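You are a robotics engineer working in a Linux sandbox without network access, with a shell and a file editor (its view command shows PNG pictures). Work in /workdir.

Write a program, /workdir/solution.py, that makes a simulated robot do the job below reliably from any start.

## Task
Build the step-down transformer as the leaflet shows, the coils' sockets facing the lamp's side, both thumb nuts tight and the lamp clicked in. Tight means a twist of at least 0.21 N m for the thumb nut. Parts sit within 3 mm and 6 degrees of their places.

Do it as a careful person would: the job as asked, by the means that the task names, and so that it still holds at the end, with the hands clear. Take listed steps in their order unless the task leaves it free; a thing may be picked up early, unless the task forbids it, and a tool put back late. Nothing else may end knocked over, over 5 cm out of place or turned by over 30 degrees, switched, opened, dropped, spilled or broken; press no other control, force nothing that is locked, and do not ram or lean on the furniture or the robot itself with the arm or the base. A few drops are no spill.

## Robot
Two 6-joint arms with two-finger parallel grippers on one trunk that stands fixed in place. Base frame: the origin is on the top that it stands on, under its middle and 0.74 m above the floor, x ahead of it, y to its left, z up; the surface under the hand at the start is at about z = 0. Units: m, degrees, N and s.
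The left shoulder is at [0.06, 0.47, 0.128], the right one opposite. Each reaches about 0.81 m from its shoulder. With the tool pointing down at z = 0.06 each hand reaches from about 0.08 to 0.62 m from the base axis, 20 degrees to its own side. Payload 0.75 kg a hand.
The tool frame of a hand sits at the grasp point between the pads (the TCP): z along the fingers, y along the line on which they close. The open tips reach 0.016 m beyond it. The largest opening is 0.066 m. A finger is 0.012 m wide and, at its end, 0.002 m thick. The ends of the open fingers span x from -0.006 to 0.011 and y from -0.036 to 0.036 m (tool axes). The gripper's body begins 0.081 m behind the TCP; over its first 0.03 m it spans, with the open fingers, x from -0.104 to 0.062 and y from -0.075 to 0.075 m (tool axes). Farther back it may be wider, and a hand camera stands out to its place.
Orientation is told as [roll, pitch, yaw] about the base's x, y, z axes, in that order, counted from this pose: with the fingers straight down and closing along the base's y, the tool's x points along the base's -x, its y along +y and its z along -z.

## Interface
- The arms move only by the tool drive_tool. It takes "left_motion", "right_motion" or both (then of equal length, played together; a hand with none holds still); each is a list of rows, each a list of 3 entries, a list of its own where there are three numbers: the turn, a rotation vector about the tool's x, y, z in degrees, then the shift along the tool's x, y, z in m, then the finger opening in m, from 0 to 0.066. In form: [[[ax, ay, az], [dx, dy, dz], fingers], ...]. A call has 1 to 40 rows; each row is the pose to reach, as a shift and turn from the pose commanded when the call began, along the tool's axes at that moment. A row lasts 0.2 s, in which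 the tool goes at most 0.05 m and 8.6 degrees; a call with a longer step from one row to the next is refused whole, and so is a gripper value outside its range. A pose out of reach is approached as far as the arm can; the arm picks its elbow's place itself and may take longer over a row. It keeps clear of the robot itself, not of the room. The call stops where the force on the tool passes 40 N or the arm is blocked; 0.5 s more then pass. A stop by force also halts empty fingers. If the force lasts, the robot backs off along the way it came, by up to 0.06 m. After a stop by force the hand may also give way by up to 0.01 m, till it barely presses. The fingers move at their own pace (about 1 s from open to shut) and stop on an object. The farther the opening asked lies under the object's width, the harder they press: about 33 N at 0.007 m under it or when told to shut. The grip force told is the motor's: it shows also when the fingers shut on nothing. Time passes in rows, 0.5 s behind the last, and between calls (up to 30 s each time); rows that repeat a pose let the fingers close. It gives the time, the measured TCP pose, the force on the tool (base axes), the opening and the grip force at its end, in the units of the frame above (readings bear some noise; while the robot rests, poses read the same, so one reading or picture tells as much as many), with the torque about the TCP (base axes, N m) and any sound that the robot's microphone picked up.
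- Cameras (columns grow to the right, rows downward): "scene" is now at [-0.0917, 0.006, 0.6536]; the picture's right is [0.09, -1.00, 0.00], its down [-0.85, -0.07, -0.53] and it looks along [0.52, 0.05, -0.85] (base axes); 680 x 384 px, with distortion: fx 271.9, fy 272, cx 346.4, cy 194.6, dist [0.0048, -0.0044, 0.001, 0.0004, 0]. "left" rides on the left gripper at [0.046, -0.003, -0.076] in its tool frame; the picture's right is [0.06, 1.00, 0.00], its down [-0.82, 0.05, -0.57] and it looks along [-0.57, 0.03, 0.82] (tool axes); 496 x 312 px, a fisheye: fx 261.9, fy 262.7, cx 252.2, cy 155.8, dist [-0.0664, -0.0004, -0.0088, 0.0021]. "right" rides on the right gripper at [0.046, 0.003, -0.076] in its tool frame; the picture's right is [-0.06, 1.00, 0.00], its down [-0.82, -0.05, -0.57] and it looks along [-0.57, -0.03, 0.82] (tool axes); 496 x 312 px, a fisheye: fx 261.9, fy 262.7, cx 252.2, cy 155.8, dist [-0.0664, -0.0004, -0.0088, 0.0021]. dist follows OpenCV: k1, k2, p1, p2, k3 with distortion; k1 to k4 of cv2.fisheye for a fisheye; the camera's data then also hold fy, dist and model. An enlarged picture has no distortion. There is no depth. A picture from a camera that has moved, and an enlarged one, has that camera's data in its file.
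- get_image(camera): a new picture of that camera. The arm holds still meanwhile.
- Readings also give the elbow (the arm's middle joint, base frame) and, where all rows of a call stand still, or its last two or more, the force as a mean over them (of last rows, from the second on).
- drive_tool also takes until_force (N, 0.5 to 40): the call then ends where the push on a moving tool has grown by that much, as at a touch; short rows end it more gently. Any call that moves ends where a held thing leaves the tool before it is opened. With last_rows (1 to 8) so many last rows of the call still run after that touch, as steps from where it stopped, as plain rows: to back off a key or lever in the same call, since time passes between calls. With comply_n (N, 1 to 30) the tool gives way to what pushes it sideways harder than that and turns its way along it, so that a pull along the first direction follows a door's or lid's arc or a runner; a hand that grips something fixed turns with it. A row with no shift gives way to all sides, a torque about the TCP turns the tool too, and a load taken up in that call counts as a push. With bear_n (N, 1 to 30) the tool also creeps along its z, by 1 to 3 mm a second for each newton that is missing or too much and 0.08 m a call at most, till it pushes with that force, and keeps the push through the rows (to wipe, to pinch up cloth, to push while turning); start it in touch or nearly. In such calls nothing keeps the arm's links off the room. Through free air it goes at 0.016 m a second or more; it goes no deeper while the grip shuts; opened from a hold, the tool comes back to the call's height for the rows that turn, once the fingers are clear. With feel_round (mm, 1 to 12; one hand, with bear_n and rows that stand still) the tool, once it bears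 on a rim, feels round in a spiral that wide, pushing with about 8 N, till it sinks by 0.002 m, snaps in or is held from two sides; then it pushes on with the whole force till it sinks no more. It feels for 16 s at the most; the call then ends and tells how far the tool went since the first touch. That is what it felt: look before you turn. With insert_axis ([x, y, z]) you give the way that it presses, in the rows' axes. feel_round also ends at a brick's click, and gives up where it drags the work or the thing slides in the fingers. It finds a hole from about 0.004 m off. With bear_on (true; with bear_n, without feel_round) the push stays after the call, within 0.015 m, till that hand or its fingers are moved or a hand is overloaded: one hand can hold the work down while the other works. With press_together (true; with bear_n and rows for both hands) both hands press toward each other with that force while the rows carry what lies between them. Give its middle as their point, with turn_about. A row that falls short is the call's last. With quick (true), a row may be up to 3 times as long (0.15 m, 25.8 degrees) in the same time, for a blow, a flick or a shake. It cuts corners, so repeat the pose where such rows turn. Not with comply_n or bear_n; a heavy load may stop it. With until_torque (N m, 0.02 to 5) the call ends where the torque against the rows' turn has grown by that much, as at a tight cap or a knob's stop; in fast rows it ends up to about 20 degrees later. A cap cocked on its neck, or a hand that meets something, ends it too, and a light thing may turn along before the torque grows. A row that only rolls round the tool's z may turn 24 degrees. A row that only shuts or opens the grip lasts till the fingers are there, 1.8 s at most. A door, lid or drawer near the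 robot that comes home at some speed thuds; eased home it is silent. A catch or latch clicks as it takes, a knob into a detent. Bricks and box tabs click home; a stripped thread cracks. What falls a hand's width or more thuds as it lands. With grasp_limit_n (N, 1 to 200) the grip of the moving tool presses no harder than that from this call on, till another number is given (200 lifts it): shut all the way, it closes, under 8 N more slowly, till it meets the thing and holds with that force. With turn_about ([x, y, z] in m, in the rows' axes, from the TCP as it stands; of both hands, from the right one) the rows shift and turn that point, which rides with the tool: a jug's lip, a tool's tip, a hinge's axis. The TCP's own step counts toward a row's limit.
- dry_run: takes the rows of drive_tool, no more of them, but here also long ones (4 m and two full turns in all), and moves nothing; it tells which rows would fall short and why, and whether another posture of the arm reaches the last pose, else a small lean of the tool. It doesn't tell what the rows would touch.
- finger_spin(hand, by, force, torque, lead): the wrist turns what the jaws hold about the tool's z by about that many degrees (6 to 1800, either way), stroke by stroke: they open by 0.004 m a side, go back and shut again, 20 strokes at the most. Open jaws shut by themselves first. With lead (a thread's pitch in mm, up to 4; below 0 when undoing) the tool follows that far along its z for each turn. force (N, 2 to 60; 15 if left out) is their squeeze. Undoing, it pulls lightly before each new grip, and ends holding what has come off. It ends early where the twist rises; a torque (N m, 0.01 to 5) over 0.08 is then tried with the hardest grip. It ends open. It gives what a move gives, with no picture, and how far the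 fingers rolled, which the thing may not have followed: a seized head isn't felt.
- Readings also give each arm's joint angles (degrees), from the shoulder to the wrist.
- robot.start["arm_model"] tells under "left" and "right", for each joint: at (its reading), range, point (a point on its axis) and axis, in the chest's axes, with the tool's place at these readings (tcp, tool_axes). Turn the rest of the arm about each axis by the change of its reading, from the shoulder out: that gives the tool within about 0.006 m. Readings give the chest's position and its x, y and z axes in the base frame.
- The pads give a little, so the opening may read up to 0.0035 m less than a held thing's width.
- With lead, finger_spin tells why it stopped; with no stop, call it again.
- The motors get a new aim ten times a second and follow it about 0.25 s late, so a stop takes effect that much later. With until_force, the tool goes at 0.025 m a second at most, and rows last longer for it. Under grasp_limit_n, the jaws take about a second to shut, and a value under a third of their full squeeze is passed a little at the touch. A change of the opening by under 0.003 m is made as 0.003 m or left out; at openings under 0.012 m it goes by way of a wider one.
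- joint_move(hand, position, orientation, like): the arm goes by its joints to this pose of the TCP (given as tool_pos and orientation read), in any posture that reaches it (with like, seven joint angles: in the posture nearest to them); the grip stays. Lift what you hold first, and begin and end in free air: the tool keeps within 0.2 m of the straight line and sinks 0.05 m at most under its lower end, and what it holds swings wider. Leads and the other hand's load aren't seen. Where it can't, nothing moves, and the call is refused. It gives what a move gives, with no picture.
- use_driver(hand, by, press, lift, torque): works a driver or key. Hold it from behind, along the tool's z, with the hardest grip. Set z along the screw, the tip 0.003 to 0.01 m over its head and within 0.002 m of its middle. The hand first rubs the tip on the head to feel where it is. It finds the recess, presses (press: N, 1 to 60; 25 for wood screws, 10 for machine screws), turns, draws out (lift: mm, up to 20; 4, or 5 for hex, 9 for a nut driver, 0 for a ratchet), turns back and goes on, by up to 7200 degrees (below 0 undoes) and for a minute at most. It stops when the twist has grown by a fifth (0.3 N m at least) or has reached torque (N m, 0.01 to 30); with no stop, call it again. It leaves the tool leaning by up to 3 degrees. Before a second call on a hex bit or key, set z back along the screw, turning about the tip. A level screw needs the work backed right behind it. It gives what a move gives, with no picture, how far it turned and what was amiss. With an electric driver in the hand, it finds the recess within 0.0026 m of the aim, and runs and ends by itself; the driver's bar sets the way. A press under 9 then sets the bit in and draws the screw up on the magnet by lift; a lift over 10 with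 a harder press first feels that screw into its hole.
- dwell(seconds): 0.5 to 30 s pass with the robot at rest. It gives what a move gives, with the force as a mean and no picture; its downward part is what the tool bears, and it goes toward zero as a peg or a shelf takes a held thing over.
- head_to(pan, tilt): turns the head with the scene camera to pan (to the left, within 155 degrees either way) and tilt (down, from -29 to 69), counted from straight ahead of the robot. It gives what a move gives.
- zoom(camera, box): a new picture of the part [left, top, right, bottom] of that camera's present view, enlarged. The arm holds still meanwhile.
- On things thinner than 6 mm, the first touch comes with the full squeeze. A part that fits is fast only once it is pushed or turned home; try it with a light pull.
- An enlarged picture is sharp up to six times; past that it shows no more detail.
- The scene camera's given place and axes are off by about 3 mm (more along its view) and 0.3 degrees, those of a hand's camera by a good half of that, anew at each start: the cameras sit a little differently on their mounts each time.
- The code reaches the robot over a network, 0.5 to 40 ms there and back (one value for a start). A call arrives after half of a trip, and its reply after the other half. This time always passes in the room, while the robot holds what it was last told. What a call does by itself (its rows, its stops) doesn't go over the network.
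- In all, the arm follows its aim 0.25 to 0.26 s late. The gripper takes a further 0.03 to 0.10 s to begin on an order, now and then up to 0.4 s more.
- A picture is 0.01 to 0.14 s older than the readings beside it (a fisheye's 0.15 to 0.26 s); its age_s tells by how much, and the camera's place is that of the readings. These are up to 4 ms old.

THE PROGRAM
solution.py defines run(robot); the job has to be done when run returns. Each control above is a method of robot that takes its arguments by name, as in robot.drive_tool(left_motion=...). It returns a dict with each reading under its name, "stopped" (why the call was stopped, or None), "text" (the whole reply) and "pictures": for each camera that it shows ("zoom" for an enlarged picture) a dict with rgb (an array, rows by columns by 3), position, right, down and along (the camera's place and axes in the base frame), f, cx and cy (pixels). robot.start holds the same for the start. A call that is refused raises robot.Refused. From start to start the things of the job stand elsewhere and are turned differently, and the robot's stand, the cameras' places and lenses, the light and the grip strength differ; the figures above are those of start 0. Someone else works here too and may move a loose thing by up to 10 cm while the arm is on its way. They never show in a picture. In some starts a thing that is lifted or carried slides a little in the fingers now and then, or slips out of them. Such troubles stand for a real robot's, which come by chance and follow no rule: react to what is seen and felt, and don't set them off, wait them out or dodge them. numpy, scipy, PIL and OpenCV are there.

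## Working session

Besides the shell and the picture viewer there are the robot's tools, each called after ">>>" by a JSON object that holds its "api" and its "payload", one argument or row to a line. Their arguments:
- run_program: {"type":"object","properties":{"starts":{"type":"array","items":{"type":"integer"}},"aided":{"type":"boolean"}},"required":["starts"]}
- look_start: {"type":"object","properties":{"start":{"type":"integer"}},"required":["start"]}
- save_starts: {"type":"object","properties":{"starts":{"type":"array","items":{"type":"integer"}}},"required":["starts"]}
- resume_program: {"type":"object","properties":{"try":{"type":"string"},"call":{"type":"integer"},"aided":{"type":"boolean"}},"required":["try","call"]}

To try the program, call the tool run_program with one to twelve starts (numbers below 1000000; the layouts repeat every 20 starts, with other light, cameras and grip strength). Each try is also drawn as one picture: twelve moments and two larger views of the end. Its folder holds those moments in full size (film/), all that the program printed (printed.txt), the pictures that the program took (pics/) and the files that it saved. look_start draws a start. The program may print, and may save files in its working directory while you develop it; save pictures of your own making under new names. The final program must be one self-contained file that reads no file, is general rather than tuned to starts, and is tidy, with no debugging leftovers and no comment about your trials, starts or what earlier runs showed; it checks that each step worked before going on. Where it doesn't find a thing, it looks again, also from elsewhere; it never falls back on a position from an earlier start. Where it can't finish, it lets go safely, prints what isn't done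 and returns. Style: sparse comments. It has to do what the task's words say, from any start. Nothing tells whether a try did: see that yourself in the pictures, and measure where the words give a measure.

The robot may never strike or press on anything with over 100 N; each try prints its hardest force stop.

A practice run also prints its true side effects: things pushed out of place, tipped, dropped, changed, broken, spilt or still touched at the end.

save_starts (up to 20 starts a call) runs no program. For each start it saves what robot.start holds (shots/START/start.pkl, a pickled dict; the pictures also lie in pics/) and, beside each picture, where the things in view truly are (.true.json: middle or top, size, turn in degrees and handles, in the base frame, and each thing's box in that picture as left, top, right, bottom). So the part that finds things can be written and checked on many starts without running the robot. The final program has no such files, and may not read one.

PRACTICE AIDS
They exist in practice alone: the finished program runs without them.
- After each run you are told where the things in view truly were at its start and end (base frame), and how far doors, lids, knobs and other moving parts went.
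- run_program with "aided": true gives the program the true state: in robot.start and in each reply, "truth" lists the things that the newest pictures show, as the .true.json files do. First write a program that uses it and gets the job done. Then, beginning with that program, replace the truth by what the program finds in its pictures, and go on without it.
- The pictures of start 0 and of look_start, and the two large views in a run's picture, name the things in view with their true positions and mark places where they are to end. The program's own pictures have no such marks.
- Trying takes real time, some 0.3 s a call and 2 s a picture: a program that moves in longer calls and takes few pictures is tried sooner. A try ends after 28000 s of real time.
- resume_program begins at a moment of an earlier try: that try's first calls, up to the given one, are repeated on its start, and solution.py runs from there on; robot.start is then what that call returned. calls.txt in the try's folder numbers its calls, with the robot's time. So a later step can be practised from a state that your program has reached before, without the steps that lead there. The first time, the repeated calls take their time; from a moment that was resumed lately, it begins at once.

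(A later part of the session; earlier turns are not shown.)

```bash
cd /workdir && cat src/g_eyes.py
```

```text
# ---------------------------------------------------------------- looking

FINEST = 0.33 * MM  # for a pixel
ON_TABLE = np.array([0.01, 0.01, 1e-5, 1e-5, 1e-5, 0.2])
SCENE_ERROR = np.array([3 * MM, 3 * MM, 6 * MM, 0.3 * DEG, 0.3 * DEG, 0.3 * DEG])
ARM_DOUBT = np.array([1.5 * MM] * 3 + [0.3 * DEG] * 3)
FOOT_DOUBT = np.array([1 * MM, 1 * MM, 0.4 * DEG])
NEAR_TABLE = np.array([8 * MM, 8 * MM, 2 * MM, 0.7 * DEG, 0.7 * DEG, 8 * DEG])
LEANING = np.array([6 * MM, 6 * MM, 3 * MM, 6 * DEG, 6 * DEG, 8 * DEG])
IN_GRIP = np.array([3 * MM, 1.2 * MM, 3 * MM, 1.5 * DEG, 5 * DEG, 1.5 * DEG])


class World:
    """What the robot knows of the table, and its ways to find out."""

    def __init__(self, robot):
        self.link = Link(robot)
        self.arms = [Arm(self.link, side) for side in ('left', 'right')]
        self.lenses = dict(robot.start['pictures'])
        self.things, self.trunk = the_things(), trunk_shapes()
        self.foot = self.things['foot']
        self.scene_error, self.tables = np.zeros(6), {}

    def placed(self, but=()):
        """The (shape, pose) of the trunk and of all things that stand somewhere."""
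        held = [arm.part for arm in self.arms]
        return self.trunk + [(t.shape, t.T) for t in self.things.values()
                             if t.T is not None and t not in but and t not in held]

    def loose(self):
        return [t for t in list(self.things.values())[2:] if not t.built]

    def assembly(self):
        return [(t.shape, t.T) for t in self.things.values() if t is self.foot or t.built]

    def hiders(self, but=()):
        found = self.placed(but)
        for arm in self.arms:
            found += arm.body()
            if arm.part and arm.part not in but:
                found.append((arm.part.shape, arm.tool() @ arm.grip))
        return found

    def on_table(self, P, margin=0.0):
        if self.foot.T is None:
            return (np.abs(P[..., 0] - 0.28) < 0.3) & (np.abs(P[..., 1]) < 0.4)
        return (np.abs(apply(inv(self.foot.T), P)[..., :2]) < (0.55 - margin, 0.395 - margin)).all(-1)

    def turn_head(self, pan, tilt):
        self.link('head_to', pan=pan, tilt=tilt)
        self.link('dwell', seconds=0.5)
        self.lenses['scene'] = self.link('get_image', camera='scene')['pictures']['scene']

    def look(self, arm=None, points=None, margin=0.0):
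        """An enlarged view of these points, or of everything, by the arm's camera or else the head's."""
        camera = arm.side if arm else 'scene'
        lens = self.lenses[camera]
        size = np.array(lens['rgb'].shape[1::-1])
        eye = arm.camera(arm.joints()) if arm else View(lens).T @ twist(self.scene_error)
        low, high, distance = np.zeros(2), size, 1.0
        if points is not None:
            C = apply(inv(eye), np.reshape(points, (-1, 3)))
            distance = norm(C.mean(0))
            out = np.maximum(np.linalg.norm(C[:, :2], axis=1, keepdims=True), 1e-6)
            angle = np.minimum(np.arctan2(out, C[:, 2:]), 1.2)
            bent = angle * (1 + lens['dist'][0] * angle ** 2) if arm else np.tan(angle)
            uv = (lens['cx'], lens['cy']) + lens['f'] * bent * C[:, :2] / out
            spare = lens['f'] * margin / np.linalg.norm(C, axis=1, keepdims=True)
            low, high = np.clip((uv - spare).min(0), 0, size), np.clip((uv + spare).max(0), 0, size)
            half = np.maximum((high - low) / 2, 42 if arm else 33)
            middle = np.clip((low + high) / 2, half, size - half)
            low, high = middle - half, middle + half
        if arm:
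            low, high = np.maximum(low, (60, 0)), np.minimum(high, size - (60, 0))
            low = np.minimum(low, high - 84)
        reply = self.link('zoom', camera=camera, box=np.r_[low, high].astype(float).tolist())
        view = View(reply['pictures']['zoom'], distance / FINEST)
        view.eye = eye if arm else view.T @ twist(self.scene_error)
        view.hiders = self.hiders()
        view.table = self.tables[camera] = self.table_colour(view, self.tables.get(camera))
        return view

    def table_colour(self, view, before):
        grid = np.dstack(np.meshgrid(np.arange(view.w), np.arange(view.h)))[::4, ::4]
        bare = self.on_table(view.ground(grid)) & (cv2.dilate(view.cover(view.hiders), np.ones((15, 15)))[::4, ::4] == 0)
        tones = view.tones[::4, ::4][bare]
        if before is not None:
            tones = tones[(np.abs(tones - before) < (0.8, 0.1, 0.1)).all(1)]
        if len(tones) < 200:
            return before
        return np.r_[np.percentile(tones[:, 0], 60), np.median(tones[:, 1:], axis=0)].astype(np.float32)

    def seeds(self, view, thing):
        """Places where the picture has unexplained pixels, the likeliest first: of the thing's colour, then of any."""
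        known = view.cover([h for h in view.hiders if h[0] is not thing.shape])
        height = min(thing.middle(thing.rests[0][0])[2], 0.03)
        P = view.ground(np.dstack(np.meshgrid(np.arange(view.w), np.arange(view.h))), height)
        scale = view.f / np.nan_to_num(np.linalg.norm(P - view.eye[:3, 3], axis=2), nan=9)
        spare = 2 * int(np.median(scale) * 0.004 + 1) + 1
        bare = self.on_table(P) & (cv2.dilate(known, np.ones((spare, spare))) == 0)
        sizes, found = np.sort(np.ptp(thing.shape.corners, axis=0)), []
        for ink, share, toll in ((view.ink(thing.paint), {'yellow': 0.25, 'teal': 0.9}.get(thing.paint, 1.1), 0), (1 - view.ink('table'), 1.1, 1.5)):
            mask = cv2.morphologyEx((bare & (ink > 0.5)).astype(np.uint8), cv2.MORPH_CLOSE, np.ones((3, 3)))
            count, labels = cv2.connectedComponents(cv2.morphologyEx(mask, cv2.MORPH_OPEN, np.ones((2, 2))))
            for i in set(range(1, count)) - set(np.r_[labels[:, 1], labels[:, -1], labels[-1]]):
                size = (scale[labels == i] ** -2.0).sum() / (share * sizes[2] * (sizes[0] + sizes[1]) / 2)
                at = P[labels == i].mean(0)
                if size > 0.06 and all(norm(at - p) > 0.008 for _, p in found):
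                    found.append((abs(np.log(size)) + toll, at))
        return [p for _, p in sorted(found, key=lambda f: f[0])]

    def slid(self, view, thing, T, reach, blur):
        """The score and the pose after shifting T over the table to where it suits the picture best."""
        middle = thing.middle(T)
        pixels = reach * view.f / norm(middle - view.eye[:3, 3])
        score, uv, by = slide(view, view.eye, [(thing.shape, T)], view.hiders, 8 * np.ceil(pixels / 8), blur)
        step = view.ground(uv + by, middle[2]) - view.ground(uv, middle[2])
        return (score, shift(*step) @ T) if np.isfinite(step).all() else (0.0, T)

    def fitted(self, views, thing, T, sigma=ON_TABLE, painted=0.7, pixels_off=5):
        """The pose near T that suits the views best, and how well edges and colours then agree."""
        def moved(x):
            return about(thing.middle(T), twist(x)) @ T

        fit = Fit(lambda x: [(v, v.eye, [(thing.shape, moved(x))], v.hiders) for v in views], sigma, pixels_off)
        edges, points = fit.quality()
        paint = max(paint_match(v, thing.shape, moved(fit.x), v.hiders) for v in views)
        return edges * points / (points + 4) * (paint / painted if paint < painted else 1.0), moved(fit.x)

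    def match(self, view, thing, at, yaws=None, reach=0.03):
        """The best resting pose of the thing near 'at', and its score."""
        pixel = norm(at - view.eye[:3, 3]) / view.f
        others, best, level = self.placed([thing]), (0.0, None), []
        step = min(9 * pixel / thing.shape.radius, 20 * DEG)
        for k, (rest, span) in enumerate(thing.rests):
            if k and best[0] > 0.62 and not thing.fallen:
                break
            tried = np.linspace(0, span, int(span / step) + 1, endpoint=False) if yaws is None else yaws
            rough = [self.slid(view, thing, flat(at[0], at[1], yaw) @ rest, reach, 6) for yaw in tried]
            for _, T in sorted(rough, key=lambda r: -r[0])[:3]:
                turned = [about(thing.middle(T), turn(Z, a * step)) @ T for a in (-0.4, 0, 0.4)]
                T = max((self.slid(view, thing, S, 8 * pixel, 2) for S in turned), key=lambda r: r[0])[1]
                score, T = self.fitted([view], thing, T @ self.facing(thing, [(view, T)]))
                score -= 0.04 * (k > 0 and not thing.fallen)
                level.append((score, T))
                if score > best[0] and room([(thing.shape, T)], others) > -0.008:
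                    best = score, T
        if best[0] < 0.72 and thing.last is not None:
            for _, T in sorted(level, key=lambda r: -r[0])[:4]:
                if room([(thing.shape, T)], others) < 0.02:
                    best = max(best, self.leaning(view, thing, T), key=lambda r: r[0])
        return best

    def landed(self, view, thing, T):
        """T moved along the line of sight to where the thing first touches the table or something on it."""
        others, ray = self.placed([thing]), unit(thing.middle(T) - view.eye[:3, 3])
        T = shift(*ray * (0.05 - apply(T, thing.shape.corners)[:, 2].min()) / ray[2]) @ T
        for _ in range(12):
            free = min(room([(thing.shape, T)], others) + 0.001, apply(T, thing.shape.corners)[:, 2].min())
            T = shift(*ray * max(free, 0)) @ T
        return T

    def leaning(self, view, thing, T):
        """The best pose near the level pose T in which the thing leans or lies on another, and its score."""
        tilts = [UP] + [turn(rot(Z * b * DEG) @ X, a * DEG) for a in (10, 20, 32) for b in range(0, 360, 30)]
        rough = [self.slid(view, thing, self.landed(view, thing, about(thing.middle(T), R) @ T), 0.018, 6) for R in tilts]
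        best = 0.0, None
        for _, S in sorted(rough, key=lambda r: -r[0])[:3]:
            for _ in range(2):
                score, S = self.fitted([view], thing, self.landed(view, thing, S), LEANING, pixels_off=11)
            if score - 0.06 > best[0] and abs(room([(thing.shape, S)], self.placed([thing]))) < 0.005:
                best = score - 0.06, S @ self.facing(thing, [(view, S)])
        return best

    def facing(self, thing, clues):
        """The twin that goes best with the markings in these (view, pose)."""
        def evidence(S):
            usual = 0.3 * ((clues[-1][1] @ S)[2, 2] > 0.9) + 0.1 * (S is thing.twins[0])
            return usual + sum(thing.marks(view, thing.shape, T @ S) for view, T in clues)

        return max(thing.twins, key=evidence) if thing.marks else thing.twins[0]

    def check_facing(self, views, part, T):
        """Adds the views to the part's clues. Gives the twin that it has turned out to be, or None if T was right."""
        part.clues += [(view, T) for view in views if part.marks]
        twin = self.facing(part, part.clues)
        part.clues = [(view, S @ twin) for view, S in part.clues]
        return None if twin is part.twins[0] else twin

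    def search(self, thing, wide, arm=None, near=None):
        """Looks closely at each likely place in the wide view. Tells whether the thing was found."""
        seeds = self.seeds(wide, thing)[:7]
        if near is not None:
            seeds.sort(key=lambda p: norm(p - near) > 0.14)
        best, reach = (0.5 if arm else 0.42, None, None), 0.015 + 0.35 * thing.shape.radius
        for seed in seeds:
            view = self.look(arm, seed, thing.shape.radius + reach)
            if thing.fallen:
                view.hiders = self.hiders([self.foot])
            best = max(best, self.match(view, thing, seed, reach=reach) + (view,), key=lambda b: b[0])
            note('seed', thing.name, seed / MM, best[0])  #D
            if best[0] > 0.62:
                break
        if best[1] is not None:
            thing.score, thing.T, thing.clues = best[0], best[1], [(best[2], best[1])]
        return best[1] is not None

    def find_foot(self):
        """Finds the foot, and with it how the head's camera truly sits."""
        foot = self.foot
        for seed in self.seeds(self.look(), foot)[:3]:
            view = self.look(None, seed + 0.02 * Z, 0.12)
            score, T = self.match(view, foot, seed, np.arange(-102, -77, 3) * DEG, 0.035)
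            if score < 0.25:
                score, T = self.match(view, foot, seed, reach=0.035)
            if T is not None:
                view = self.look(None, apply(T, foot.shape.corners), 0.01)
                fit = Fit(lambda x: [(view, view.T @ twist(x[:6]), [(foot.shape, nudge(T, x[6:]))], view.hiders)],
                          np.r_[SCENE_ERROR, ON_TABLE], 7, np.r_[self.scene_error, np.zeros(6)])
                note('foot', score, fit.quality(), fit.x / U12)  #D
                if fit.quality()[0] > 0.55:
                    self.scene_error, foot.T = fit.x[:6], nudge(T, fit.x[6:])
                    return True
        return False

    def find_leaflet(self, wide):
        leaflet = self.things['leaflet']
        guesses = [self.foot.T @ flat(x, y, yaw * DEG) for x in (-0.12, 0, 0.12) for y in (0.14, 0.24) for yaw in (-5, -2.5, 0, 2.5, 5)]
        T = max((self.slid(wide, leaflet, S, 0.07, 2) for S in guesses), key=lambda r: r[0])[1]
        close = self.look(None, apply(T, [(-0.21, 0, 0), (0.21, 0, 0), (0, 0.07, 0.12)]), 0.03)
        turned = [self.slid(close, leaflet, T @ turn(Z, yaw * DEG), 0.02, 2) for yaw in np.arange(-3, 3.1, 0.75)]
        score, leaflet.T = self.fitted([close], leaflet, max(turned, key=lambda r: r[0])[1])
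        note('leaflet', score)  #D

    def sight_foot(self, arm):
        """Tells from a view of the foot where the arm's camera truly is."""
        things = self.assembly()
        unsure = len(arm.sightings) < 2
        view = self.look(arm, apply(self.foot.T, self.foot.shape.corners), 0.04 if unsure else 0.015)
        q, best = arm.joints(), (-1.0, None)
        for roll in range(-10, 11, 2) if not arm.sightings else (-1.5, 0, 1.5):
            eye = arm.camera(q, arm.errors + np.eye(15)[5] * roll * DEG)
            score, uv, by = slide(view, eye, things, view.hiders, 64 if unsure else 40, 6, 0)
            a, b = (unit(np.r_[(p - view.c) / view.f, 1]) for p in (uv, uv + by))
            best = max(best, (score, eye @ pose(rot(np.cross(b, a)))), key=lambda r: r[0])
        eye, own = best[1], [(shape, inv(view.eye) @ T) for shape, T in arm.body()]

        def scene(x):
            return [(view, eye @ twist(x), things, self.placed() + [(s, eye @ twist(x) @ T) for s, T in own])]

        fit = Fit(scene, [0.01] * 3 + [3 * DEG] * 3, 11)
        edges, points = fit.quality()
        note('sight', arm.side, edges, points, gap_to(view.eye, eye @ twist(fit.x)) / U)  #D
        snap('sight', view, things, eye @ twist(fit.x))  #D
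        if edges > 0.6 and points > 120:
            arm.learn(eye @ twist(fit.x), fit.cov)

    def sight_part(self, arm, part):
        """The part's pose, as the hand's camera sees it near where it was."""
        view = self.look(arm, apply(part.T, part.shape.corners), 0.015)
        turned = [about(part.middle(), turn(Z, a * DEG)) @ part.T for a in (-4, -2, 0, 2, 4)]
        T = max((self.slid(view, part, S, 0.01, 4) for S in turned), key=lambda r: r[0])[1]
        score, T = self.fitted([view], part, T, NEAR_TABLE if np.abs(T[2, :3]).max() > 0.999 else LEANING, 0.0, 11)
        note('part', part.name, score, gap_to(part.T, T) / U, truth(part.name))  #D
        snap(part.name, view, [(part.shape, T)])  #D
        if score < 0.45:
            part.score = 1.0
            raise Trouble(f'the {part.name} is not where it was')
        twin = self.check_facing([view], part, T)
        if twin is not None:
            part.T = T @ twin
            raise Trouble(f'the {part.name} lies another way round')
        return T

    def gauge(self, arm, part, grip, at_foot):
        """Takes pictures of a part near the hand; at the foot, with the assembly and by both cameras.

        Gives the views, the hand's first, and a function that fits the part's pose in the tool, from a guess."""
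        tool = arm.tool()
        corners = apply(tool @ grip, part.shape.corners)
        marks = [m for m in self.assembly() if m[0] is not part.shape] if at_foot else []
        views = [self.look(arm, corners, 0.035 if at_foot else 0.015)]
        if at_foot:
            views.append(self.look(None, corners, 0.04))
        body, foot = arm.body(), self.foot.T
        others = [h for h in self.hiders([part]) if not any(np.array_equal(h[1], T) for _, T in body + marks)]

        def fitted(guess):
            def scene(x):
                off, slid = nudge(tool, x[6:12]) @ inv(tool), foot @ flat(*x[18:]) @ inv(foot)
                things = [(part.shape, off @ tool @ twist(x[:6]) @ guess)] + [(shape, slid @ T) for shape, T in marks]
                hiders = others + [(shape, off @ T) for shape, T in body]
                eyes = [off @ views[0].eye] + [v.eye @ twist(x[12:18]) for v in views[1:]]
                return [(v, eye, things, hiders) for v, eye in zip(views, eyes)]

            fit = Fit(scene, np.r_[IN_GRIP, ARM_DOUBT, SCENE_ERROR / 15, FOOT_DOUBT], 16)
            for view, eye, things, hiders in scene(fit.x):  #D
                snap('held ' + part.name, view, things, eye, hiders)  #D
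            note('held', part.name, np.array([fit.quality(n, v) for v in (0, 1) for n in (part.name, 'foot')]).ravel() * ([100, 1] * 4), 'grip', fit.x[:6] / U, 'arm', fit.x[6:12] / U, 'foot', fit.x[18:] / U[1:4], truth(part.name))  #D
            return fit.quality(part.name)[0], inv(tool) @ scene(fit.x)[0][2][0][1], fit

        return views, fitted

    def sight_held(self, arm, at_foot):
        """Measures how the part sits in the fingers, and at the foot, where that stands now."""
        part, tool = arm.part, arm.tool()
        views, fitted = self.gauge(arm, part, arm.grip, at_foot)
        view = views[0]

        def slipped(pitch, out):
            T = tool @ shift(z=out) @ turn(Y, pitch * DEG) @ arm.grip
            score, _, by = slide(view, view.eye, [(part.shape, T)], view.hiders, 40, 4)
            distance = apply(inv(view.eye), part.middle(T))[2]
            return score, inv(tool) @ shift(*view.eye[:3, :2] @ by * distance / view.f) @ T

        best = fitted(arm.grip)
        if best[0] < 0.78:
            guesses = [slipped(pitch, out * MM) for pitch in range(-30, 31, 3) for out in (-4, 0, 4, 8, 12)]
            others = [fitted(guess) for _, guess in sorted(guesses, key=lambda g: -g[0])[:3]]
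            best = max([best] + others, key=lambda b: b[0] + 0.04 * (b is best))
        score, grip, fit = best
        DEV['score'] = (score, fit.quality('foot', 0)[0], fit.quality()[0])  #D
        if score < 0.45:
            raise Trouble(f'the {part.name} does not show in the fingers')
        if at_foot and fit.quality('foot')[0] < 0.55:
            raise Trouble('the foot is not where it was')
        arm.grip, arm.drift = grip, fit.x[6:9]
        self.move_foot(self.foot.T @ flat(*fit.x[18:]))
        twin = self.check_facing(views, part, tool @ grip)
        if twin is not None:
            arm.grip = grip @ twin
            raise Trouble(f'the {part.name} is another way round in the fingers')

    def sight_seated(self, arm, part, seat):
        """How well the part shows near its seat on the foot, and its pose on the foot."""
        guess = inv(arm.tool()) @ self.foot.T @ seat
        score, grip, fit = self.gauge(arm, part, guess, True)[1](guess)
        if fit.quality('foot')[0] < 0.55:
            raise Trouble('the foot is not where it was')
        arm.drift = fit.x[6:9]
        DEV['score'] = (score, fit.quality('foot', 0)[0], fit.quality()[0])  #D
        self.move_foot(self.foot.T @ flat(*fit.x[18:]))
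        return score, inv(self.foot.T) @ arm.tool() @ grip

    def move_foot(self, T):
        for thing in self.things.values():
            if thing.built:
                thing.T = T @ inv(self.foot.T) @ thing.T
        self.foot.T = T

    def check_foot(self):
        """Follows the foot, with all that is on it, if it has been shifted."""
        foot, things = self.foot.T, self.assembly()
        for reach in (0.0, 0.12):
            view = self.look(None, apply(foot, self.foot.shape.corners), 0.01 + reach)
            others, start = [h for h in view.hiders if not any(h[0] is shape for shape, _ in things)], foot

            def on(T):
                return [(shape, T @ inv(foot) @ S) for shape, S in things]

            if reach:
                tried = [foot @ turn(Z, a * DEG) for a in range(-45, 46, 3)]
                found = [slide(view, view.eye, on(T), others, 8 * np.ceil(reach * view.f / 0.6 / 8), 4, 0) + (T,) for T in tried]
                _, uv, by, T = max(found, key=lambda f: f[0])
                start = shift(*np.nan_to_num(view.ground(uv + by, 0.04) - view.ground(uv, 0.04))) @ T
            fit = Fit(lambda x: [(view, view.eye, on(start @ flat(*x)), others)], [0.005, 0.005, 0.05], 11)
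            note('check foot', fit.quality('foot'), fit.x / U[1:4], truth('foot'))  #D
            if fit.quality('foot')[0] > 0.55:
                return self.move_foot(start @ flat(*fit.x))
        raise Trouble('the foot can not be made out')

    def confirm(self, thing):
        """Whether a close look by the head's camera shows the thing where it was."""
        view = self.look(None, apply(thing.T, thing.shape.corners), 0.02)
        score, T = self.fitted([view], thing, self.slid(view, thing, thing.T, 0.008, 2)[1])
        note('confirm', thing.name, score, gap_to(thing.T, T) / U, truth(thing.name))  #D
        if score < max(0.4, 0.75 * thing.score):
            return False
        twin = self.check_facing([view], thing, T)
        thing.T = T if twin is None else T @ twin
        return True
```

```bash
cd /workdir && cat src/h_plan.py src/j_main.py
```

```text
# ---------------------------------------------------------------- planning

HAND_CORNERS = PIECES[6].corners[PIECES[6].corners[:, 2] > -0.14]
RISE, CRUISE = 0.022, 0.095
GUARDS = guard_shapes()
Move = namedtuple('Move', 'part arm grasp rise start start_gap end end_gap last')


def around(world, arm, but=()):
    """All that the arm must keep off."""
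    return world.placed(but) + GUARDS + [piece for other in world.arms if other is not arm for piece in other.body()]


def clearance(arm, q, gap, still, load=None, enough=0.03):
    """The room round the arm and its load (part, pose in the tool): to the things and itself, and to the table."""
    frames = arm.frames(q)
    moving = arm.fingers(frames[-1], gap) + [(PIECES[i], frames[i]) for i in (6, 4, 3, 2)]
    if load:
        moving.append((load[0].shape, frames[-1] @ load[1]))
    P, least = apply(frames[-1], HAND_CORNERS), enough
    for a, b in ((frames[1][:3, 3], frames[2][:3, 3]), (frames[2][:3, 3], frames[4][:3, 3])):
        t = np.clip((P - a) @ (b - a) / norm(b - a) ** 2, 0, 1)
        own = np.linalg.norm(P - a - t[:, None] * (b - a), axis=1).min() - 0.04
        least = min(least, own * 5)
    height = min((shape.corners @ T[2, :3]).min() + T[2, 3] - 2 * shape.pad for shape, T in moving)
    return room(moving, still, least), height


def lifted(arm, q, height, aside=(0, 0)):
    """The joints with the tool that much higher, and drawn in as far as that takes."""
    T = shift(*aside) @ arm.tool(q)
    inward = unit((arm.shoulder - T[:3, 3]) * (1, 1, 0))
    raised = arm.solve(np.array([shift(*(height * Z + d * inward)) @ T for d in np.arange(0, 0.2, 0.01)]))
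    raised = raised[raised[:, 2] > 24 * DEG]
    return raised[0] if len(raised) else q


def drawn_in(q, share):
    """The joints that share of the way to the parked posture, with the same swing and roll."""
    return q + share * (PARKED - q) * (0, 1, 1, 1, 1, 0)


def route(world, arm, goal, gap, wanted=0.025):
    """Joint waypoints to the goal that keep clear of everything, as low as may be."""
    start, still = arm.joints(), around(world, arm)
    load = (arm.part, arm.grip) if arm.part else None
    ends = [(arm.tool(q), min(clearance(arm, q, gap, still, load, wanted))) for q in (start, goal)]
    known, floor = {}, min(0.007, ends[0][1], ends[1][1]) - 0.004

    def shortfall(a, b, bearable):
        key = a.tobytes(), b.tobytes()
        if key not in known:
            n, worst = int(np.abs((b - a) * (1, 1, 0.8, 0.5, 0.5, 0.25)).max() / (1.2 * DEG)) + 1, 0.0
            for i in sorted(range(1, n + 1), key=lambda i: -(i & -i)):
                q = a + (b - a) * i / n
                tool = arm.tool(q)
                need = min([wanted] + [c - 0.002 + 0.2 * norm(gap_to(T, tool) * (1, 1, 1, 0.1, 0.1, 0.1)) for T, c in ends])
                worst = max(worst, (need - min(clearance(arm, q, gap, still, load, wanted))) / max(need - floor, 0.004))
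                if worst > bearable:
                    break
            known[key] = worst
        return known[key]

    def ways():
        heights = sorted(itertools.product((0, 0.03, 0.06, 0.1, 0.15, 0.2), repeat=2), key=sum)
        far = norm((ends[0][0] - ends[1][0])[:2, 3]) > 0.04
        least = [far * max(0.0, CRUISE - clearance(arm, q, gap, [], load)[1]) for q in (start, goal)]
        ups = [(lifted(arm, start, least[0] + a), lifted(arm, goal, least[1] + b)) for a, b in heights]
        yield from ([a, b] for a, b in ups)
        for share, (a, b) in itertools.product((0.3, 0.6, 1.0), ups[:1] + ups[4:5] + ups[12:13]):
            yield [a, drawn_in(a, share), drawn_in(b, share), b]
        rng = np.random.default_rng(len(known))
        ups = [[lifted(arm, q, low + rng.uniform(0, 0.08), rng.normal(0, 0.02, 2)) for _ in range(16)] for q, low in zip((start, goal), least)]
        ups = [sorted(options, key=lambda a: shortfall(q, a, 1.0))[:4] for q, options in zip((start, goal), ups)]
        for _ in range(150):
            a, b = (options[rng.integers(4)] for options in ups)
            shares = np.sort(rng.uniform(0, 1, (rng.integers(3), 6)), axis=0)
            yield [a] + [drawn_in(lifted(arm, a + (b - a) * t, rng.uniform(0, 0.15)), rng.uniform(0, 0.8)) for t in shares] + [b]

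    best, least = None, 1.0
    for k, via in enumerate(ways()):
        path, worst = [start] + via + [goal], 0.0
        for a, b in zip(path, path[1:]):
            worst = max(worst, shortfall(a, b, least)) if worst < least else worst
        if worst < least:
            best, least = path[1:], worst
        if least < 0.05 or (least < 0.3 and k > 80):
            break
    note('route', k, least, ends[0][1] / MM, ends[1][1] / MM)  #D
    if best is None:
        raise Trouble(f'no free way for the {arm.side} arm')
    return best


class Site:
    """What it costs to hold a part at one pose, for each of its turns and each (arm, grasp). Room is checked on demand."""

    def __init__(self, part, T, rise, still, allowed=True):
        self.part, self.rise, self.still, self.poses, self.gaps = part, rise, still, T @ part.turns, {}
        at = self.poses[:, None] @ np.array([g.T for g in part.grasps])
        tilt, lean = np.arccos(np.clip(-at[..., 2, 2], -1, 1)), at[..., 2, 1]
        swing = np.abs(self.poses[:, 2, :3] @ np.array([g.lever for g in part.grasps]).T)
        own = (tilt / (40 * DEG)) ** 2 + (lean / 0.2) ** 2 + part.weight * swing / 0.04
        ok = (tilt < 80 * DEG) & (np.abs(lean) < 0.5) & ((at[..., 2, :3] @ HAND_CORNERS.T).min(-1) + at[..., 2, 3] > 0.006) & allowed
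        at, back = at[ok], np.array([g.back for g in part.grasps])[np.nonzero(ok)[1]]
        costs = np.full((len(still),) + ok.shape, np.inf)
        for cost, arm in zip(costs, still):
            cost[ok] = own[ok] + strain(arm.solve(self.tools(at, back))).max(0)
            for S in arm.mishaps:
                alike = np.abs((at[:, :3, 1:3] * S[:3, 1:3]).sum(-2)).min(-1) > np.cos(20 * DEG)
                cost[ok] += 1.5 * alike * (np.linalg.norm(at[:, :3, 3] - S[:3, 3], axis=-1) < 0.09)
        self.cost = np.hstack(costs)

    def tools(self, at, back):
        """The tool's poses at the grasp, drawn back from it, and lifted."""
        return np.array([at, at @ (np.eye(4) - np.multiply.outer(back, np.outer(UP[2], UP[3]))), shift(z=self.rise) @ at])

    def hold(self, k):
        return list(self.still)[k // len(self.part.grasps)], self.part.grasps[k % len(self.part.grasps)]

    def sure(self, k):
        """Whether the cheapest turn for this hold had been checked; it is checked now if not."""
        s, (arm, grasp) = self.cost[:, k].argmin(), self.hold(k)
        if (s, k) in self.gaps:
            return True
        (at, back, up), penalties = arm.solve(self.tools(self.poses[s] @ grasp.T, grasp.back)), {}

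        def least(gap, qs):
            worst = 0.012
            for q in qs:
                free, height = clearance(arm, q, gap, self.still[arm], None, 0.012)
                worst = min(worst, free, 1.0 if height > 0.0005 else -1.0)
                if worst < 0.001:
                    break
            return worst

        for spare, cost in ((0.022, 0), (0.014, 0.15), (0.008, 0.6)):
            gap = min(OPEN, grasp.width + spare)
            free = least(gap, [at, (at + back) / 2, back])
            penalties[gap] = cost + ((0.012 - free) / 0.008) ** 2 if free > 0.001 else np.inf
            if penalties[gap] < 0.2 or free < -0.008:
                break
        self.gaps[s, k] = min(penalties, key=penalties.get)
        self.cost[s, k] += min(penalties.values())
        if np.isfinite(self.cost[s, k]) and least(grasp.width, [(at + up) / 2, up]) < 0.002:
            self.cost[s, k] = np.inf
        return False

    def choice(self, k):
        """The part's pose and the fingers' opening for this hold."""
        s = self.cost[:, k].argmin()
        return self.poses[s], self.gaps[s, k]


def cheapest(start, end, stops=(), tolls=(), most=1):
    """The cost and the first move of the cheapest way from site to site, of so many moves at most, on which all has room."""
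    sites, tolls = [start, end] + list(stops), np.r_[np.inf, 0, tolls]
    costs = np.array([site.cost.min(0) for site in sites], np.float32)
    own = np.tile([g.cost for g in start.part.grasps], len(start.still))
    while True:
        onward = [np.where(np.arange(len(sites)) == 1, 0, np.inf)]
        held = [own + costs[1]]
        for _ in range(most - 1):
            onward.append(np.minimum(onward[0], tolls + (costs + held[-1]).min(1)))
            held.append(own + (costs + onward[-1][:, None]).min(0))
        total, here, legs = (costs[0] + held[-1]).min(), 0, []
        if np.isinf(total):
            return total, None
        while here != 1:
            k = (costs[here] + held.pop()).argmin()
            there = (costs[:, k] + onward.pop()).argmin()
            legs, here = legs + [(here, k), (there, k)], there
        for i, k in legs:
            if not sites[i].sure(k):
                costs[i, k] = sites[i].cost[:, k].min()
                break
        else:
            i, k = legs[1]
            note('legs', [(sites[i].hold(k)[0].side[0], k % len(start.part.grasps), sites[i].choice(k)[0][:3, 3] / MM, sites[i].choice(k)[0][2, :3], float(costs[i, k])) for i, k in legs])  #D
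            return total, Move(start.part, *start.hold(k), start.rise, *start.choice(k), *sites[i].choice(k), i == 1)


def free_spots(world, part):
    """Places on the table with room round the part, each with a cost for being tight or out of the way."""
    still, foot = world.placed([part]) + GUARDS, world.foot.T[:2, 3]
    P = np.array([(x, y, 0.012) for x in np.arange(0.08, 0.45, 0.03) for y in np.arange(-0.33, 0.34, 0.03)])
    free = np.min([shape.distance(apply(inv(T), P)) for shape, T in still], axis=0) - min(part.shape.radius, 0.07)
    cost = 20 * np.clip(0.045 - free, 0, 1) + np.linalg.norm(P[:, :2] - foot, axis=1) + 3 * np.clip(P[:, 0] - foot[0], 0, 1)
    order = [i for i in np.argsort(cost) if free[i] > 0.012 and world.on_table(P[i], 0.08)]
    return [(P[i, :2], cost[i]) for i in order]


def plan(world, part, goal, allowed=True):
    """The next move toward the goal. Where no hand can do it at once, the move ends on the table."""
    still = {arm: around(world, arm, [part]) for arm in world.arms}
    rise = RISE + max(0.0, goal[2, 3] + part.depth - part.T[2, 3]) * (norm((goal - part.T)[:2, 3]) < 0.02)
    start, end = Site(part, part.T, rise, still), Site(part, goal, part.depth + RISE, still, allowed)
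    cost, move = cheapest(start, end)
    if cost > 4:
        stops, tolls = [], []
        rests = [R for R in part.stances if R[2, 2] > part.T[2, 2] - 0.5]
        for (at, toll), rest in itertools.product(free_spots(world, part)[:90 // len(rests)], rests):
            for yaw in range(0, 360 // (len(part.turns) if abs(rest[2, 2]) > 0.9 else 1), 30):
                T = part.resting(turn(Z, yaw * DEG) @ rest, at)
                if part.shape.radius < 0.07 or room([(part.shape, T)], world.placed([part])) > 0.015:
                    stops.append(Site(part, T, RISE, still))
                    tolls.append(2.5 + toll + 3 * (rest is not part.stances[0]))
        cost, move = cheapest(start, end, stops, tolls, 2 if len(rests) == 1 else 5)
    if move is None and part.name == 'clamp bar' and abs(part.T[2, 1]) > 0.9:
        tipped = [about(part.middle() * (1, 1, 0), turn(part.T[:3, 0], i * 29 * DEG)) @ part.T for i in SIGNS]
        cost, move = min((cheapest(start, Site(part, part.resting(T, part.middle()), RISE, still)) for T in tipped), key=lambda p: p[0])
        move = move and move._replace(last=False)
    if move is None:
        raise Trouble(f'no hand can bring the {part.name} to its place')
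    note('PLAN', part.name, move.last, float(cost), describe(move))  #D
    return move


# ---------------------------------------------------------------- the job

STEPS = [('core', (0, ROW_Y, PLATE_TOP), Fitting), ('red coil', (-35, ROW_Y, 36), Fitting), ('blue coil', (35, ROW_Y, 36), Fitting),
         ('yoke', (0, ROW_Y, 92), Fitting), ('clamp bar', (0, ROW_Y, POST_TOP), Fitting),
         ('left thumb nut', (-POST_X, ROW_Y, 122), Screwing), ('right thumb nut', (POST_X, ROW_Y, 122), Screwing),
         ('lamp', SOCKET + (PLATE_TOP + 0.4,), Plugging)]


def get_ready(world):
    for arm in world.arms:
        q = arm.joints()
        arm.follow([np.r_[0.7 * q[0], PARKED[1:5], 0.7 * q[5]], PARKED], free=False)
        arm.jump(PARKED)
    for pan, tilt in ((0, 62), (0, 55), (15, 62), (-15, 62)):
        world.turn_head(pan, tilt)
        if world.find_foot():
            break
    else:
        raise Trouble('the foot is nowhere to be seen')
    world.find_leaflet(world.look())
    survey(world)
    nuts = [world.things[f'{side} thumb nut'] for side in ('left', 'right')]
    if all(nut.T is not None for nut in nuts) and nuts[0].T[1, 3] < nuts[1].T[1, 3]:
        nuts[0].T, nuts[0].score, nuts[1].T, nuts[1].score = nuts[1].T, nuts[1].score, nuts[0].T, nuts[0].score
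    for arm in world.arms:
        calibrate(world, arm)
        park(world, arm)


def build_in(world, part, seat, way):
    allowed = [g.T[2, 2] < -0.999 for g in part.grasps] if way is Screwing else True
    fitting, failures = None, 0
    for _ in range(14):
        try:
            survey(world, part)
            if not part.built:
                move = plan(world, part, world.foot.T @ seat, allowed)
                pick(world, move)
                if not move.last:
                    put_down(world, move.arm, move.end, move.end_gap)
                    park(world, move.arm)
                    continue
                checkpoint(world, 'picked ' + part.name, move)  #D
                fitting = way(world, move)
                fitting.start()
            fitting.finish()
            part.done = True
            park(world, fitting.arm)
        except Trouble as trouble:
            note('TROUBLE', trouble)  #D
            checkpoint(world, 'trouble')  #D
            failures += 1
            if failures > DEV.get('strict', 9): raise  #D
            if failures > 6:
                raise
            for arm in world.arms:
                arm.mishaps.append(arm.tool())
            recover(world)
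        if part.done:
            return
    raise Trouble(f'the {part.name} could not be brought to its place')


def build(world):
    for name, place, way in STEPS:
        if world.things[name].built: continue  #D
        checkpoint(world, name)  #D
        build_in(world, world.things[name], shift(*np.array(place) * MM), way)


def run(robot):
    world = World(robot)
    try:
        get_ready(world)
        build(world)
    except Trouble as trouble:
        print(f'Stopped: {trouble}.')
        print('Not done: ' + ', '.join(name for name, _, _ in STEPS if not world.things[name].done) + '.')
        recover(world)
    checkpoint(world, 'END')  #D
```

```bash
cd /workdir && cat src/i_work.py
```

```text
# ---------------------------------------------------------------- getting about

def travel(world, arm, q, wanted=0.025):
    if np.isnan(q).any():
        raise Trouble(f'the {arm.side} arm does not reach that far')
    arm.follow(route(world, arm, q, arm.read('finger_gap'), wanted), rest=2)


def park(world, arm):
    if np.abs(arm.joints() - PARKED).max() > 5 * DEG:
        travel(world, arm, PARKED)
    if not arm.aim_known:
        arm.slack = np.zeros(6)
        arm.jump(PARKED)


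def lookouts(world, arm, target, distances):
    """Joint poses with ample room from which the hand's camera faces the target."""
    still, found = around(world, arm), []
    for yaw, a, b, distance in itertools.product(range(0, 360, 20), (-20, 0, 20), (-20, 0, 20), distances):
        T = pose(rot(Z * yaw * DEG) @ rot((a * DEG, b * DEG, 0)) @ DOWN)
        eye = T @ arm.mount
        T = shift(*(target - distance * eye[:3, 2] - eye[:3, 3])) @ T
        q = arm.solve(T)
        if strain(q) < 0.3 and T[2, 3] > 0.12 and min(clearance(arm, q, OPEN, still, None, 0.045)) > 0.04:
            found.append(q)
    return found


def calibrate(world, arm):
    """Looks at the foot from postures as unlike as can be, to learn how the arm's readings are off."""
    options = np.array(lookouts(world, arm, world.foot.middle() - 0.025 * Z, (0.24, 0.29)))
    weights = np.array([2, 1, 1, 1.5, 1.5, 0.6])
    chosen = [options[np.linalg.norm((options - options.mean(0)) * weights, axis=1).argmin()]]
    while len(chosen) < 10:
        chosen.append(options[np.min([np.linalg.norm((options - q) * weights, axis=1) for q in chosen], axis=0).argmax()])
    for q in chosen[:1] + sorted(chosen[1:6], key=lambda q: q[5]) + chosen[6:]:
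        if len(arm.sightings) < 6:
            travel(world, arm, q, 0.025 if arm.sightings else 0.04)
            world.sight_foot(arm)
    note('errors', arm.side, arm.errors[:6] / DEG, arm.errors[6:12] / MM, arm.errors[12:] / DEG)  #D
    if len(arm.sightings) < 4:
        raise Trouble(f'the {arm.side} hand\'s camera does not make out the foot')


def hunt(world, thing, near):
    """Looks for a thing with the hands' cameras: round where it last was, then all over the table."""
    foot = world.foot.T[:3, 3]
    places = [foot + (x, y, 0) for x in (0, -0.17, 0.12) for y in (0, 0.25, -0.25)]
    for place in ([] if near is None else [near * (1, 1, 0)]) + places:
        for arm in sorted(world.arms, key=lambda a: norm(a.shoulder - place)):
            options = lookouts(world, arm, place, (0.3,))
            if options and len(arm.sightings) > 3:
                travel(world, arm, min(options, key=lambda q: arm.camera(q)[2, 2]))
                found = world.search(thing, world.look(arm), arm, near)
                park(world, arm)
                if found:
                    return True
    return False


def survey(world, wanted=None):
    """Makes sure of where the loose things are, and looks again for those that have moved."""
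    world.check_foot()
    wide, lost = world.look(), {}
    for thing in world.loose():
        if thing.T is None:
            lost[thing] = thing.last
        elif thing is wanted or paint_match(wide, thing.shape, thing.T, wide.hiders) < 0.45:
            if not world.confirm(thing):
                lost[thing], thing.last, thing.T = thing.middle(), thing.middle(), None
    for thing, near in lost.items():
        wide.hiders = world.hiders()
        world.search(thing, wide, near=near)
        note('searched', thing.name, thing.score, thing.T is not None and np.r_[thing.middle() / MM, thing.T[2, :3]], truth(thing.name))  #D
    if wanted and wanted.T is None and not hunt(world, wanted, wanted.last):
        raise Trouble(f'the {wanted.name} is nowhere to be seen')


# ---------------------------------------------------------------- handling

HOVER = 0.004


def pick(world, move):
    arm, part, grasp = move.arm, move.part, move.grasp
    part.T, arm.free_gap = move.start, move.start_gap
    travel(world, arm, arm.solve(part.T @ grasp.T @ shift(z=-grasp.back)))
    arm.open(arm.free_gap)
    T = world.sight_part(arm, part)
    arm.grasp = grasp
    arm.follow(arm.line(T @ grasp.T @ shift(z=-0.005)), 0.012)
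    arm.settle(T @ grasp.T, 1.2 * MM, 1.0 * DEG, 3)
    width = arm.shut()
    note('closed', width / MM, arm.read('finger_force'), gap_to(T @ grasp.T, arm.tool()) / U)  #D
    if not -0.005 < width - grasp.width < 0.003:
        raise Trouble(f'the fingers did not get the {part.name}')
    along = offset_of(inv(T @ grasp.T) @ arm.tool()) * (1, 0, 1, 0, 1, 0)
    arm.part, arm.grip, part.built = part, inv(grasp.T @ twist(along)), False
    arm.follow(arm.line(shift(z=move.rise) @ arm.tool()), 0.008, rest=2)
    world.sight_held(arm, False)


def let_go(arm):
    """Opens the fingers and draws them back."""
    if arm.part and not arm.part.built:
        arm.part.T, arm.part.score = arm.tool() @ arm.grip, 0.0
    arm.open(arm.free_gap)
    back, arm.part, arm.grasp, arm.slack = arm.grasp.back, None, None, np.zeros(6)
    arm.follow(arm.line(arm.tool() @ shift(z=-back)), 0.01, rest=2)


def suits(world, arm, goal, rise, gap):
    """Whether the arm has the reach and the room to lower its part to the goal and let go, as the part sits now."""
    at = goal @ inv(arm.grip)
    Q = arm.solve(np.array([at, shift(z=rise / 2) @ at, shift(z=rise) @ at, at @ shift(z=-arm.grasp.back)]))
    if np.isnan(Q).any():
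        return False
    still, width = around(world, arm), arm.grasp.width
    rooms = [clearance(arm, q, g, still, None, 0.005) for q, g in zip(Q, (gap, width, width, gap))]
    note('suits', np.array(rooms).ravel() / MM)  #D
    return all(free > -0.001 and height > -0.003 for free, height in rooms)


def put_down(world, arm, goal, gap):
    for step in range(2):
        if not suits(world, arm, goal, RISE, gap):
            raise Trouble(f'the {arm.part.name} has shifted too far in the fingers')
        if step == 0:
            travel(world, arm, arm.solve(shift(z=RISE) @ goal @ inv(arm.grip)))
            world.sight_held(arm, False)
    arm.follow(arm.line(shift(z=HOVER) @ goal @ inv(arm.grip)), 0.008)
    arm.settle(shift(z=HOVER) @ goal @ inv(arm.grip), 2 * MM, 1.0 * DEG, 2)
    arm.follow(arm.line(shift(z=-0.002) @ goal @ inv(arm.grip)), 0.004, free=False)
    part, arm.free_gap = arm.part, gap
    let_go(arm)
    part.T = goal


def set_aside(world, arm):
    """Puts the held part on a free place of the table, in the rest that is nearest to how it hangs."""
    part, gap = arm.part, min(OPEN, arm.grasp.width + 0.016)
    T = arm.tool() @ arm.grip
    if T[2, 3] < 0.16:
        arm.follow(arm.line(shift(z=min(part.depth + 0.01, 0.16 - T[2, 3])) @ arm.tool()), 0.006)
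    rest = max(part.stances, key=lambda R: R[2, :3] @ T[2, :3])
    level = pose(Rotation.align_vectors([Z], [T[:3, :3] @ rest[2, :3]])[0].as_matrix() @ T[:3, :3])
    goals = [(cost, part.resting(turn(Z, yaw * DEG) @ level, at)) for at, cost in free_spots(world, part)[:70] for yaw in range(0, 360, 30)]
    goals = [(cost + strain(arm.solve(goal @ inv(arm.grip))), goal) for cost, goal in goals]
    for cost, goal in sorted(goals, key=lambda g: g[0])[:200]:
        if np.isfinite(cost) and room([(part.shape, goal)], world.placed()) > 0.01 and suits(world, arm, goal, RISE, gap):
            return put_down(world, arm, goal, gap)
    raise Trouble(f'there is no place to put the {part.name} down')


def recover(world):
    """Gets both hands empty and out of the way after a trouble."""
    for arm in world.arms:
        part = arm.part
        if part and arm.read('finger_gap') > 0.5 * arm.grasp.width and not part.built:
            try:
                set_aside(world, arm)
            except Trouble as trouble:
                note('TROUBLE aside', trouble)  #D
        if arm.part and arm.read('finger_gap') < 0.5 * arm.grasp.width and not part.built:
            part.last, part.T, part.fallen = part.middle(arm.tool() @ arm.grip), None, True
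            arm.part = arm.grasp = None
        if arm.grasp:
            let_go(arm)
        park(world, arm)


# ---------------------------------------------------------------- building in

PITCH, THREAD, TIGHT = 1.25 * MM, 7.5 * MM, 0.21
PECKS = np.array([(0, 0), (0, 0), (0, 0), (1, 0), (-1, 0), (0, 1), (0, -1), (1, 1), (-1, -1), (1, -1), (-1, 1)]) * 1.3 * MM


class Fitting:
    """Lowers the held part into its seat on the foot."""

    def __init__(self, world, move):
        self.world, self.arm, self.part, self.grasp = world, move.arm, move.part, move.grasp
        self.seat, self.gap, self.aside = inv(world.foot.T) @ move.end, move.end_gap, np.zeros(2)

    def goal(self, height=0.0):
        return shift(z=height) @ self.world.foot.T @ self.seat

    def tool_at(self, height):
        return shift(*self.aside) @ self.goal(height) @ inv(self.arm.grip)

    def height(self):
        return (self.arm.tool() @ self.arm.grip - self.goal())[2, 3]

    def check_room(self):
        if not suits(self.world, self.arm, self.goal(), self.part.depth + 0.012, self.gap):
            raise Trouble(f'the {self.part.name} has shifted too far in the fingers')

    def press(self, height, force=0, step=0.002, sideways=np.zeros(3)):
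        """Aims that low, and with that much more force. Tells how high the part then is."""
        if force:
            self.arm.bear(self.tool_at(height), self.goal()[:3, 3], sideways - force * Z)
        else:
            self.arm.follow(self.arm.line(self.tool_at(height)), step, free=False)
        note('press', height / MM, force, sideways, gap_to(self.goal(), self.arm.tool() @ self.arm.grip) / U, self.arm.read('wrist_force'))  #D
        return self.height()

    def enter(self):
        """Goes on down from just above the seat's mouth. Tells whether the part went in."""
        depth = self.part.depth
        if depth and all(self.press(depth - 0.007, force) > depth - 0.0035 for force in (0, 7)):
            return False
        return any(self.press(-0.003, force, 0.004 if depth else 0.002) < 0.002 for force in (0, 7))

    def start(self):
        world, arm, depth = self.world, self.arm, self.part.depth
        self.check_room()
        travel(world, arm, arm.solve(self.tool_at(depth + RISE)))
        world.sight_held(arm, True)
        for self.aside in PECKS:
            self.check_room()
            arm.follow(arm.line(self.tool_at(depth + 0.014)), 0.008, rest=2)
            world.sight_held(arm, True)
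            self.check_room()
            arm.follow(arm.line(self.tool_at(depth + HOVER)), 0.004)
            arm.settle(self.tool_at(depth + HOVER), 0.6 * MM, 0.5 * DEG, 3)
            if self.enter():
                arm.free_gap, self.part.T, self.part.built = self.gap, self.goal(), True
                return
            arm.follow(arm.line(shift(z=depth + 0.008 - self.height()) @ arm.tool()), 0.006, free=False)
        raise Trouble(f'the {self.part.name} does not go into its place')

    def seen_off(self):
        """The nudge from the seat to where the part is seen; None if it does not show there."""
        score, seen = self.world.sight_seated(self.arm, self.part, self.seat)
        note('RESULT', self.part.name, score, gap_to(self.seat, seen) / U, truth(self.part.name), truth('foot'))  #D
        return gap_to(self.seat, seen) if score > 0.5 else None

    def finish(self):
        """Lets go, and looks whether the part sits right."""
        if self.arm.part:
            let_go(self.arm)
        else:
            travel(self.world, self.arm, self.arm.solve(self.goal() @ self.grasp.T @ shift(z=-self.grasp.back)))
        off = self.seen_off()
        if off is None or norm(off[:3]) > 0.0025 or norm(off[3:]) > 4 * DEG:
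            self.part.built = False
            self.part.T = self.world.foot.T @ nudge(self.seat, np.zeros(6) if off is None else off)
            raise Trouble(f'the {self.part.name} does not sit right')


class Screwing(Fitting):
    """Starts a nut on its stud, runs it down stroke by stroke, and tightens it."""

    def __init__(self, world, move):
        super().__init__(world, move)
        self.gap, self.left, self.idle = 0.05, THREAD, [0.11]
        q, still = self.arm.solve(self.tool_at(0)), around(world, self.arm)
        rolls = np.arange(-132, 133, 12) * DEG
        free = [clearance(self.arm, np.r_[q[:5], a], self.gap, still, None, 0.005)[0] > 0.001 for a in rolls]
        runs = [[a for a, _ in run] for ok, run in itertools.groupby(zip(rolls, free), key=lambda r: r[1]) if ok]
        rolls = max(runs + [[q[5]]], key=len)
        note('rolls', rolls[0] / DEG, rolls[-1] / DEG)  #D
        if len(rolls) < 6:
            raise Trouble('there is no room to turn the nut')
        self.first, self.last = rolls[0], rolls[-1]
        self.seat = self.seat @ turn(Z, q[5] - self.first)

    def check_room(self):
        if self.arm.grip[2, 2] > -np.cos(4 * DEG):
            raise Trouble(f'the {self.part.name} is tilted in the fingers')
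        super().check_room()

    def enter(self):
        """A nut that has caught the thread holds the hand down."""
        arm, way = self.arm, min(self.last - self.first, 144 * DEG)
        if self.press(self.part.depth - 0.007) > self.part.depth + 0.0015:
            return False
        arm.roll(way, 12 * DEG)
        before = arm.tool()
        arm.follow(arm.line(shift(z=0.004) @ before), 0.002, free=False)
        rose = (arm.tool() - before)[2, 3]
        note('pulled', rose / MM, self.height() / MM, arm.read('wrist_force'))  #D
        if rose < 0.001:
            arm.follow(arm.line(shift(z=-0.001) @ before), 0.002, free=False)
            self.left -= PITCH * way / (2 * np.pi)
            return True
        arm.roll(-way, 24 * DEG)
        return False

    def centred(self, above=0.0):
        """The tool's pose on the stud's axis at the beginning of a stroke."""
        T = pose(DOWN, self.goal(max(self.left, 0) + above + self.grasp.T[2, 3])[:3, 3] - self.arm.drift)
        return T @ turn(Z, self.first - joints_for(self.arm.shoulder + self.arm.errors[6:9], T)[5] + self.arm.errors[5])

    def astray(self):
        return norm((self.centred() - self.arm.tool())[:2, 3])

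    def come_down(self):
        self.world.sight_seated(self.arm, self.part, shift(z=max(self.left, 0)) @ self.seat)
        self.arm.follow(self.arm.line(self.centred(0.022)), 0.008)
        self.arm.follow(self.arm.line(self.centred()), 0.006)

    def regrip(self):
        """Opens, turns back and shuts; from above and with a new look if the hand has left the stud's axis."""
        arm = self.arm
        for attempt in range(3):
            arm.open(self.gap)
            lift = attempt or self.astray() > 0.005
            if lift:
                arm.follow(arm.line(shift(z=0.028) @ arm.tool()), 0.008)
            arm.roll(self.first - arm.joints()[5], 24 * DEG)
            if lift:
                self.come_down()
            arm.settle(self.centred(), 1.2 * MM, 2 * DEG, 3)
            if self.astray() < 0.004 and abs(arm.shut() - self.grasp.width) < 0.003:
                return
        raise Trouble(f'the {self.part.name} is not between the fingers')

    def tighten(self):
        """Turns in whole strokes while the nut is high, then in short steps, with the twist read after each."""
        arm, twists = self.arm, [0.0]
        while self.left > -3 * PITCH and sum(t > 0.5 * TIGHT for t in twists) < 30:
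            if self.last - arm.joints()[5] < 15 * DEG or self.astray() > 0.0035 or arm.gap:
                self.regrip()
            way, free_way = self.last - arm.joints()[5], 2 * np.pi * self.left / PITCH - 60 * DEG
            if free_way > 30 * DEG:
                way, options = min(way, free_way), {'until_torque': 0.15}
            else:
                way, options = min(way, (6 if twists[-1] > 0.08 else 24) * DEG), {}
            if arm.roll(way, min(12 * DEG, way / 2.9), **options):
                self.left, twists = 0.0, [0.1]
                self.regrip()
                continue
            self.left -= PITCH * way / (2 * np.pi)
            twist = arm.read('wrist_torque') @ -arm.tool()[:3, 2]
            self.idle += [twist] * bool(options)
            twists.append(twist - np.median(self.idle))
            note('turn', way / DEG, self.left / MM, twist, twists[-1], self.astray() / MM, truth(self.part.name))  #D
            if twists[-1] > 1.5 * TIGHT or sum(t > 1.15 * TIGHT for t in twists) > 3:
                return
        raise Trouble(f'the {self.part.name} does not get tight')

    def finish(self):
        arm = self.arm
        if not arm.part:
            travel(self.world, arm, arm.solve(self.centred(0.028)))
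            arm.open(self.gap)
            arm.grasp, arm.free_gap = self.grasp, self.gap
            self.come_down()
        self.tighten()
        let_go(arm)
        off = self.seen_off()
        if off is not None and off[2] > 0.0025:
            self.left = off[2]
            raise Trouble(f'the {self.part.name} is not down on the bar')


class Plugging(Fitting):
    """Presses the lamp into its socket till it clicks."""

    def enter(self):
        """Sets the plug lightly on the socket's mouth, and pushes it to each side in turn till it slips in."""
        self.arm.clicked, mouth = False, self.part.depth - 0.002
        self.press(mouth)
        inward = unit((self.tool_at(0) - self.arm.tool())[:3, 3] * (1, 1, 0))
        pushes = [size * rot(Z * a * DEG) @ inward for size, a in ((2, 0), (5, 0), (5, 120), (5, 240))]
        return any(self.press(mouth, 6, sideways=push) < mouth - 0.002 for push in pushes)

    def press_on_top(self):
        """Presses on the dome with the fingertips, where the lamp has slid in the grip."""
        world, arm, top = self.world, self.arm, self.goal(0.042)[:3, 3]
        still = around(world, arm, [self.part])
        tools = [pose(rot(Z * yaw * DEG) @ rot(Y * lean * DEG) @ DOWN, top) @ shift(z=-TIP)
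                 for lean in (0, -10, 10, -20, 20) for yaw in range(0, 360, 15)]
        tools = [T for T in tools if strain(arm.solve(T)) < 1 and clearance(arm, arm.solve(T), 0.009, still, None, 0.006)[0] > 0.004]
        if not tools:
            raise Trouble('there is no room to press on the lamp')
        travel(world, arm, arm.solve(shift(z=0.03) @ tools[0]))
        arm.open(0.009)
        self.seen_off()
        T = shift(*self.goal(0.042)[:3, 3] - top - arm.drift) @ tools[0]
        arm.follow(arm.line(shift(z=0.008) @ T), 0.006)
        arm.settle(shift(z=0.008) @ T, 1.0 * MM, 1 * DEG, 3)
        arm.follow(arm.line(shift(z=-0.002) @ T), 0.003, free=False)
        for force in range(6, 31, 4):
            if not arm.clicked:
                arm.bear(T, top, -force * Z)
                note('top', force, gap_to(T, arm.tool()) / U, arm.read('wrist_force'))  #D
        arm.follow(arm.line(shift(z=0.03) @ T), 0.008, rest=2, free=False)

    def finish(self):
        arm = self.arm
        if arm.part:
            for force in range(4, 29, 4):
                if arm.clicked or self.press(0.0, force) < -0.002:
                    break
            arm.follow(arm.line(arm.tool()), free=False)
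            let_go(arm)
        if not arm.clicked:
            self.press_on_top()
        off = self.seen_off()
        if not arm.clicked and (off is None or off[2] > 0.0005):
            self.part.built = off is not None
            raise Trouble('the lamp does not click in')
```

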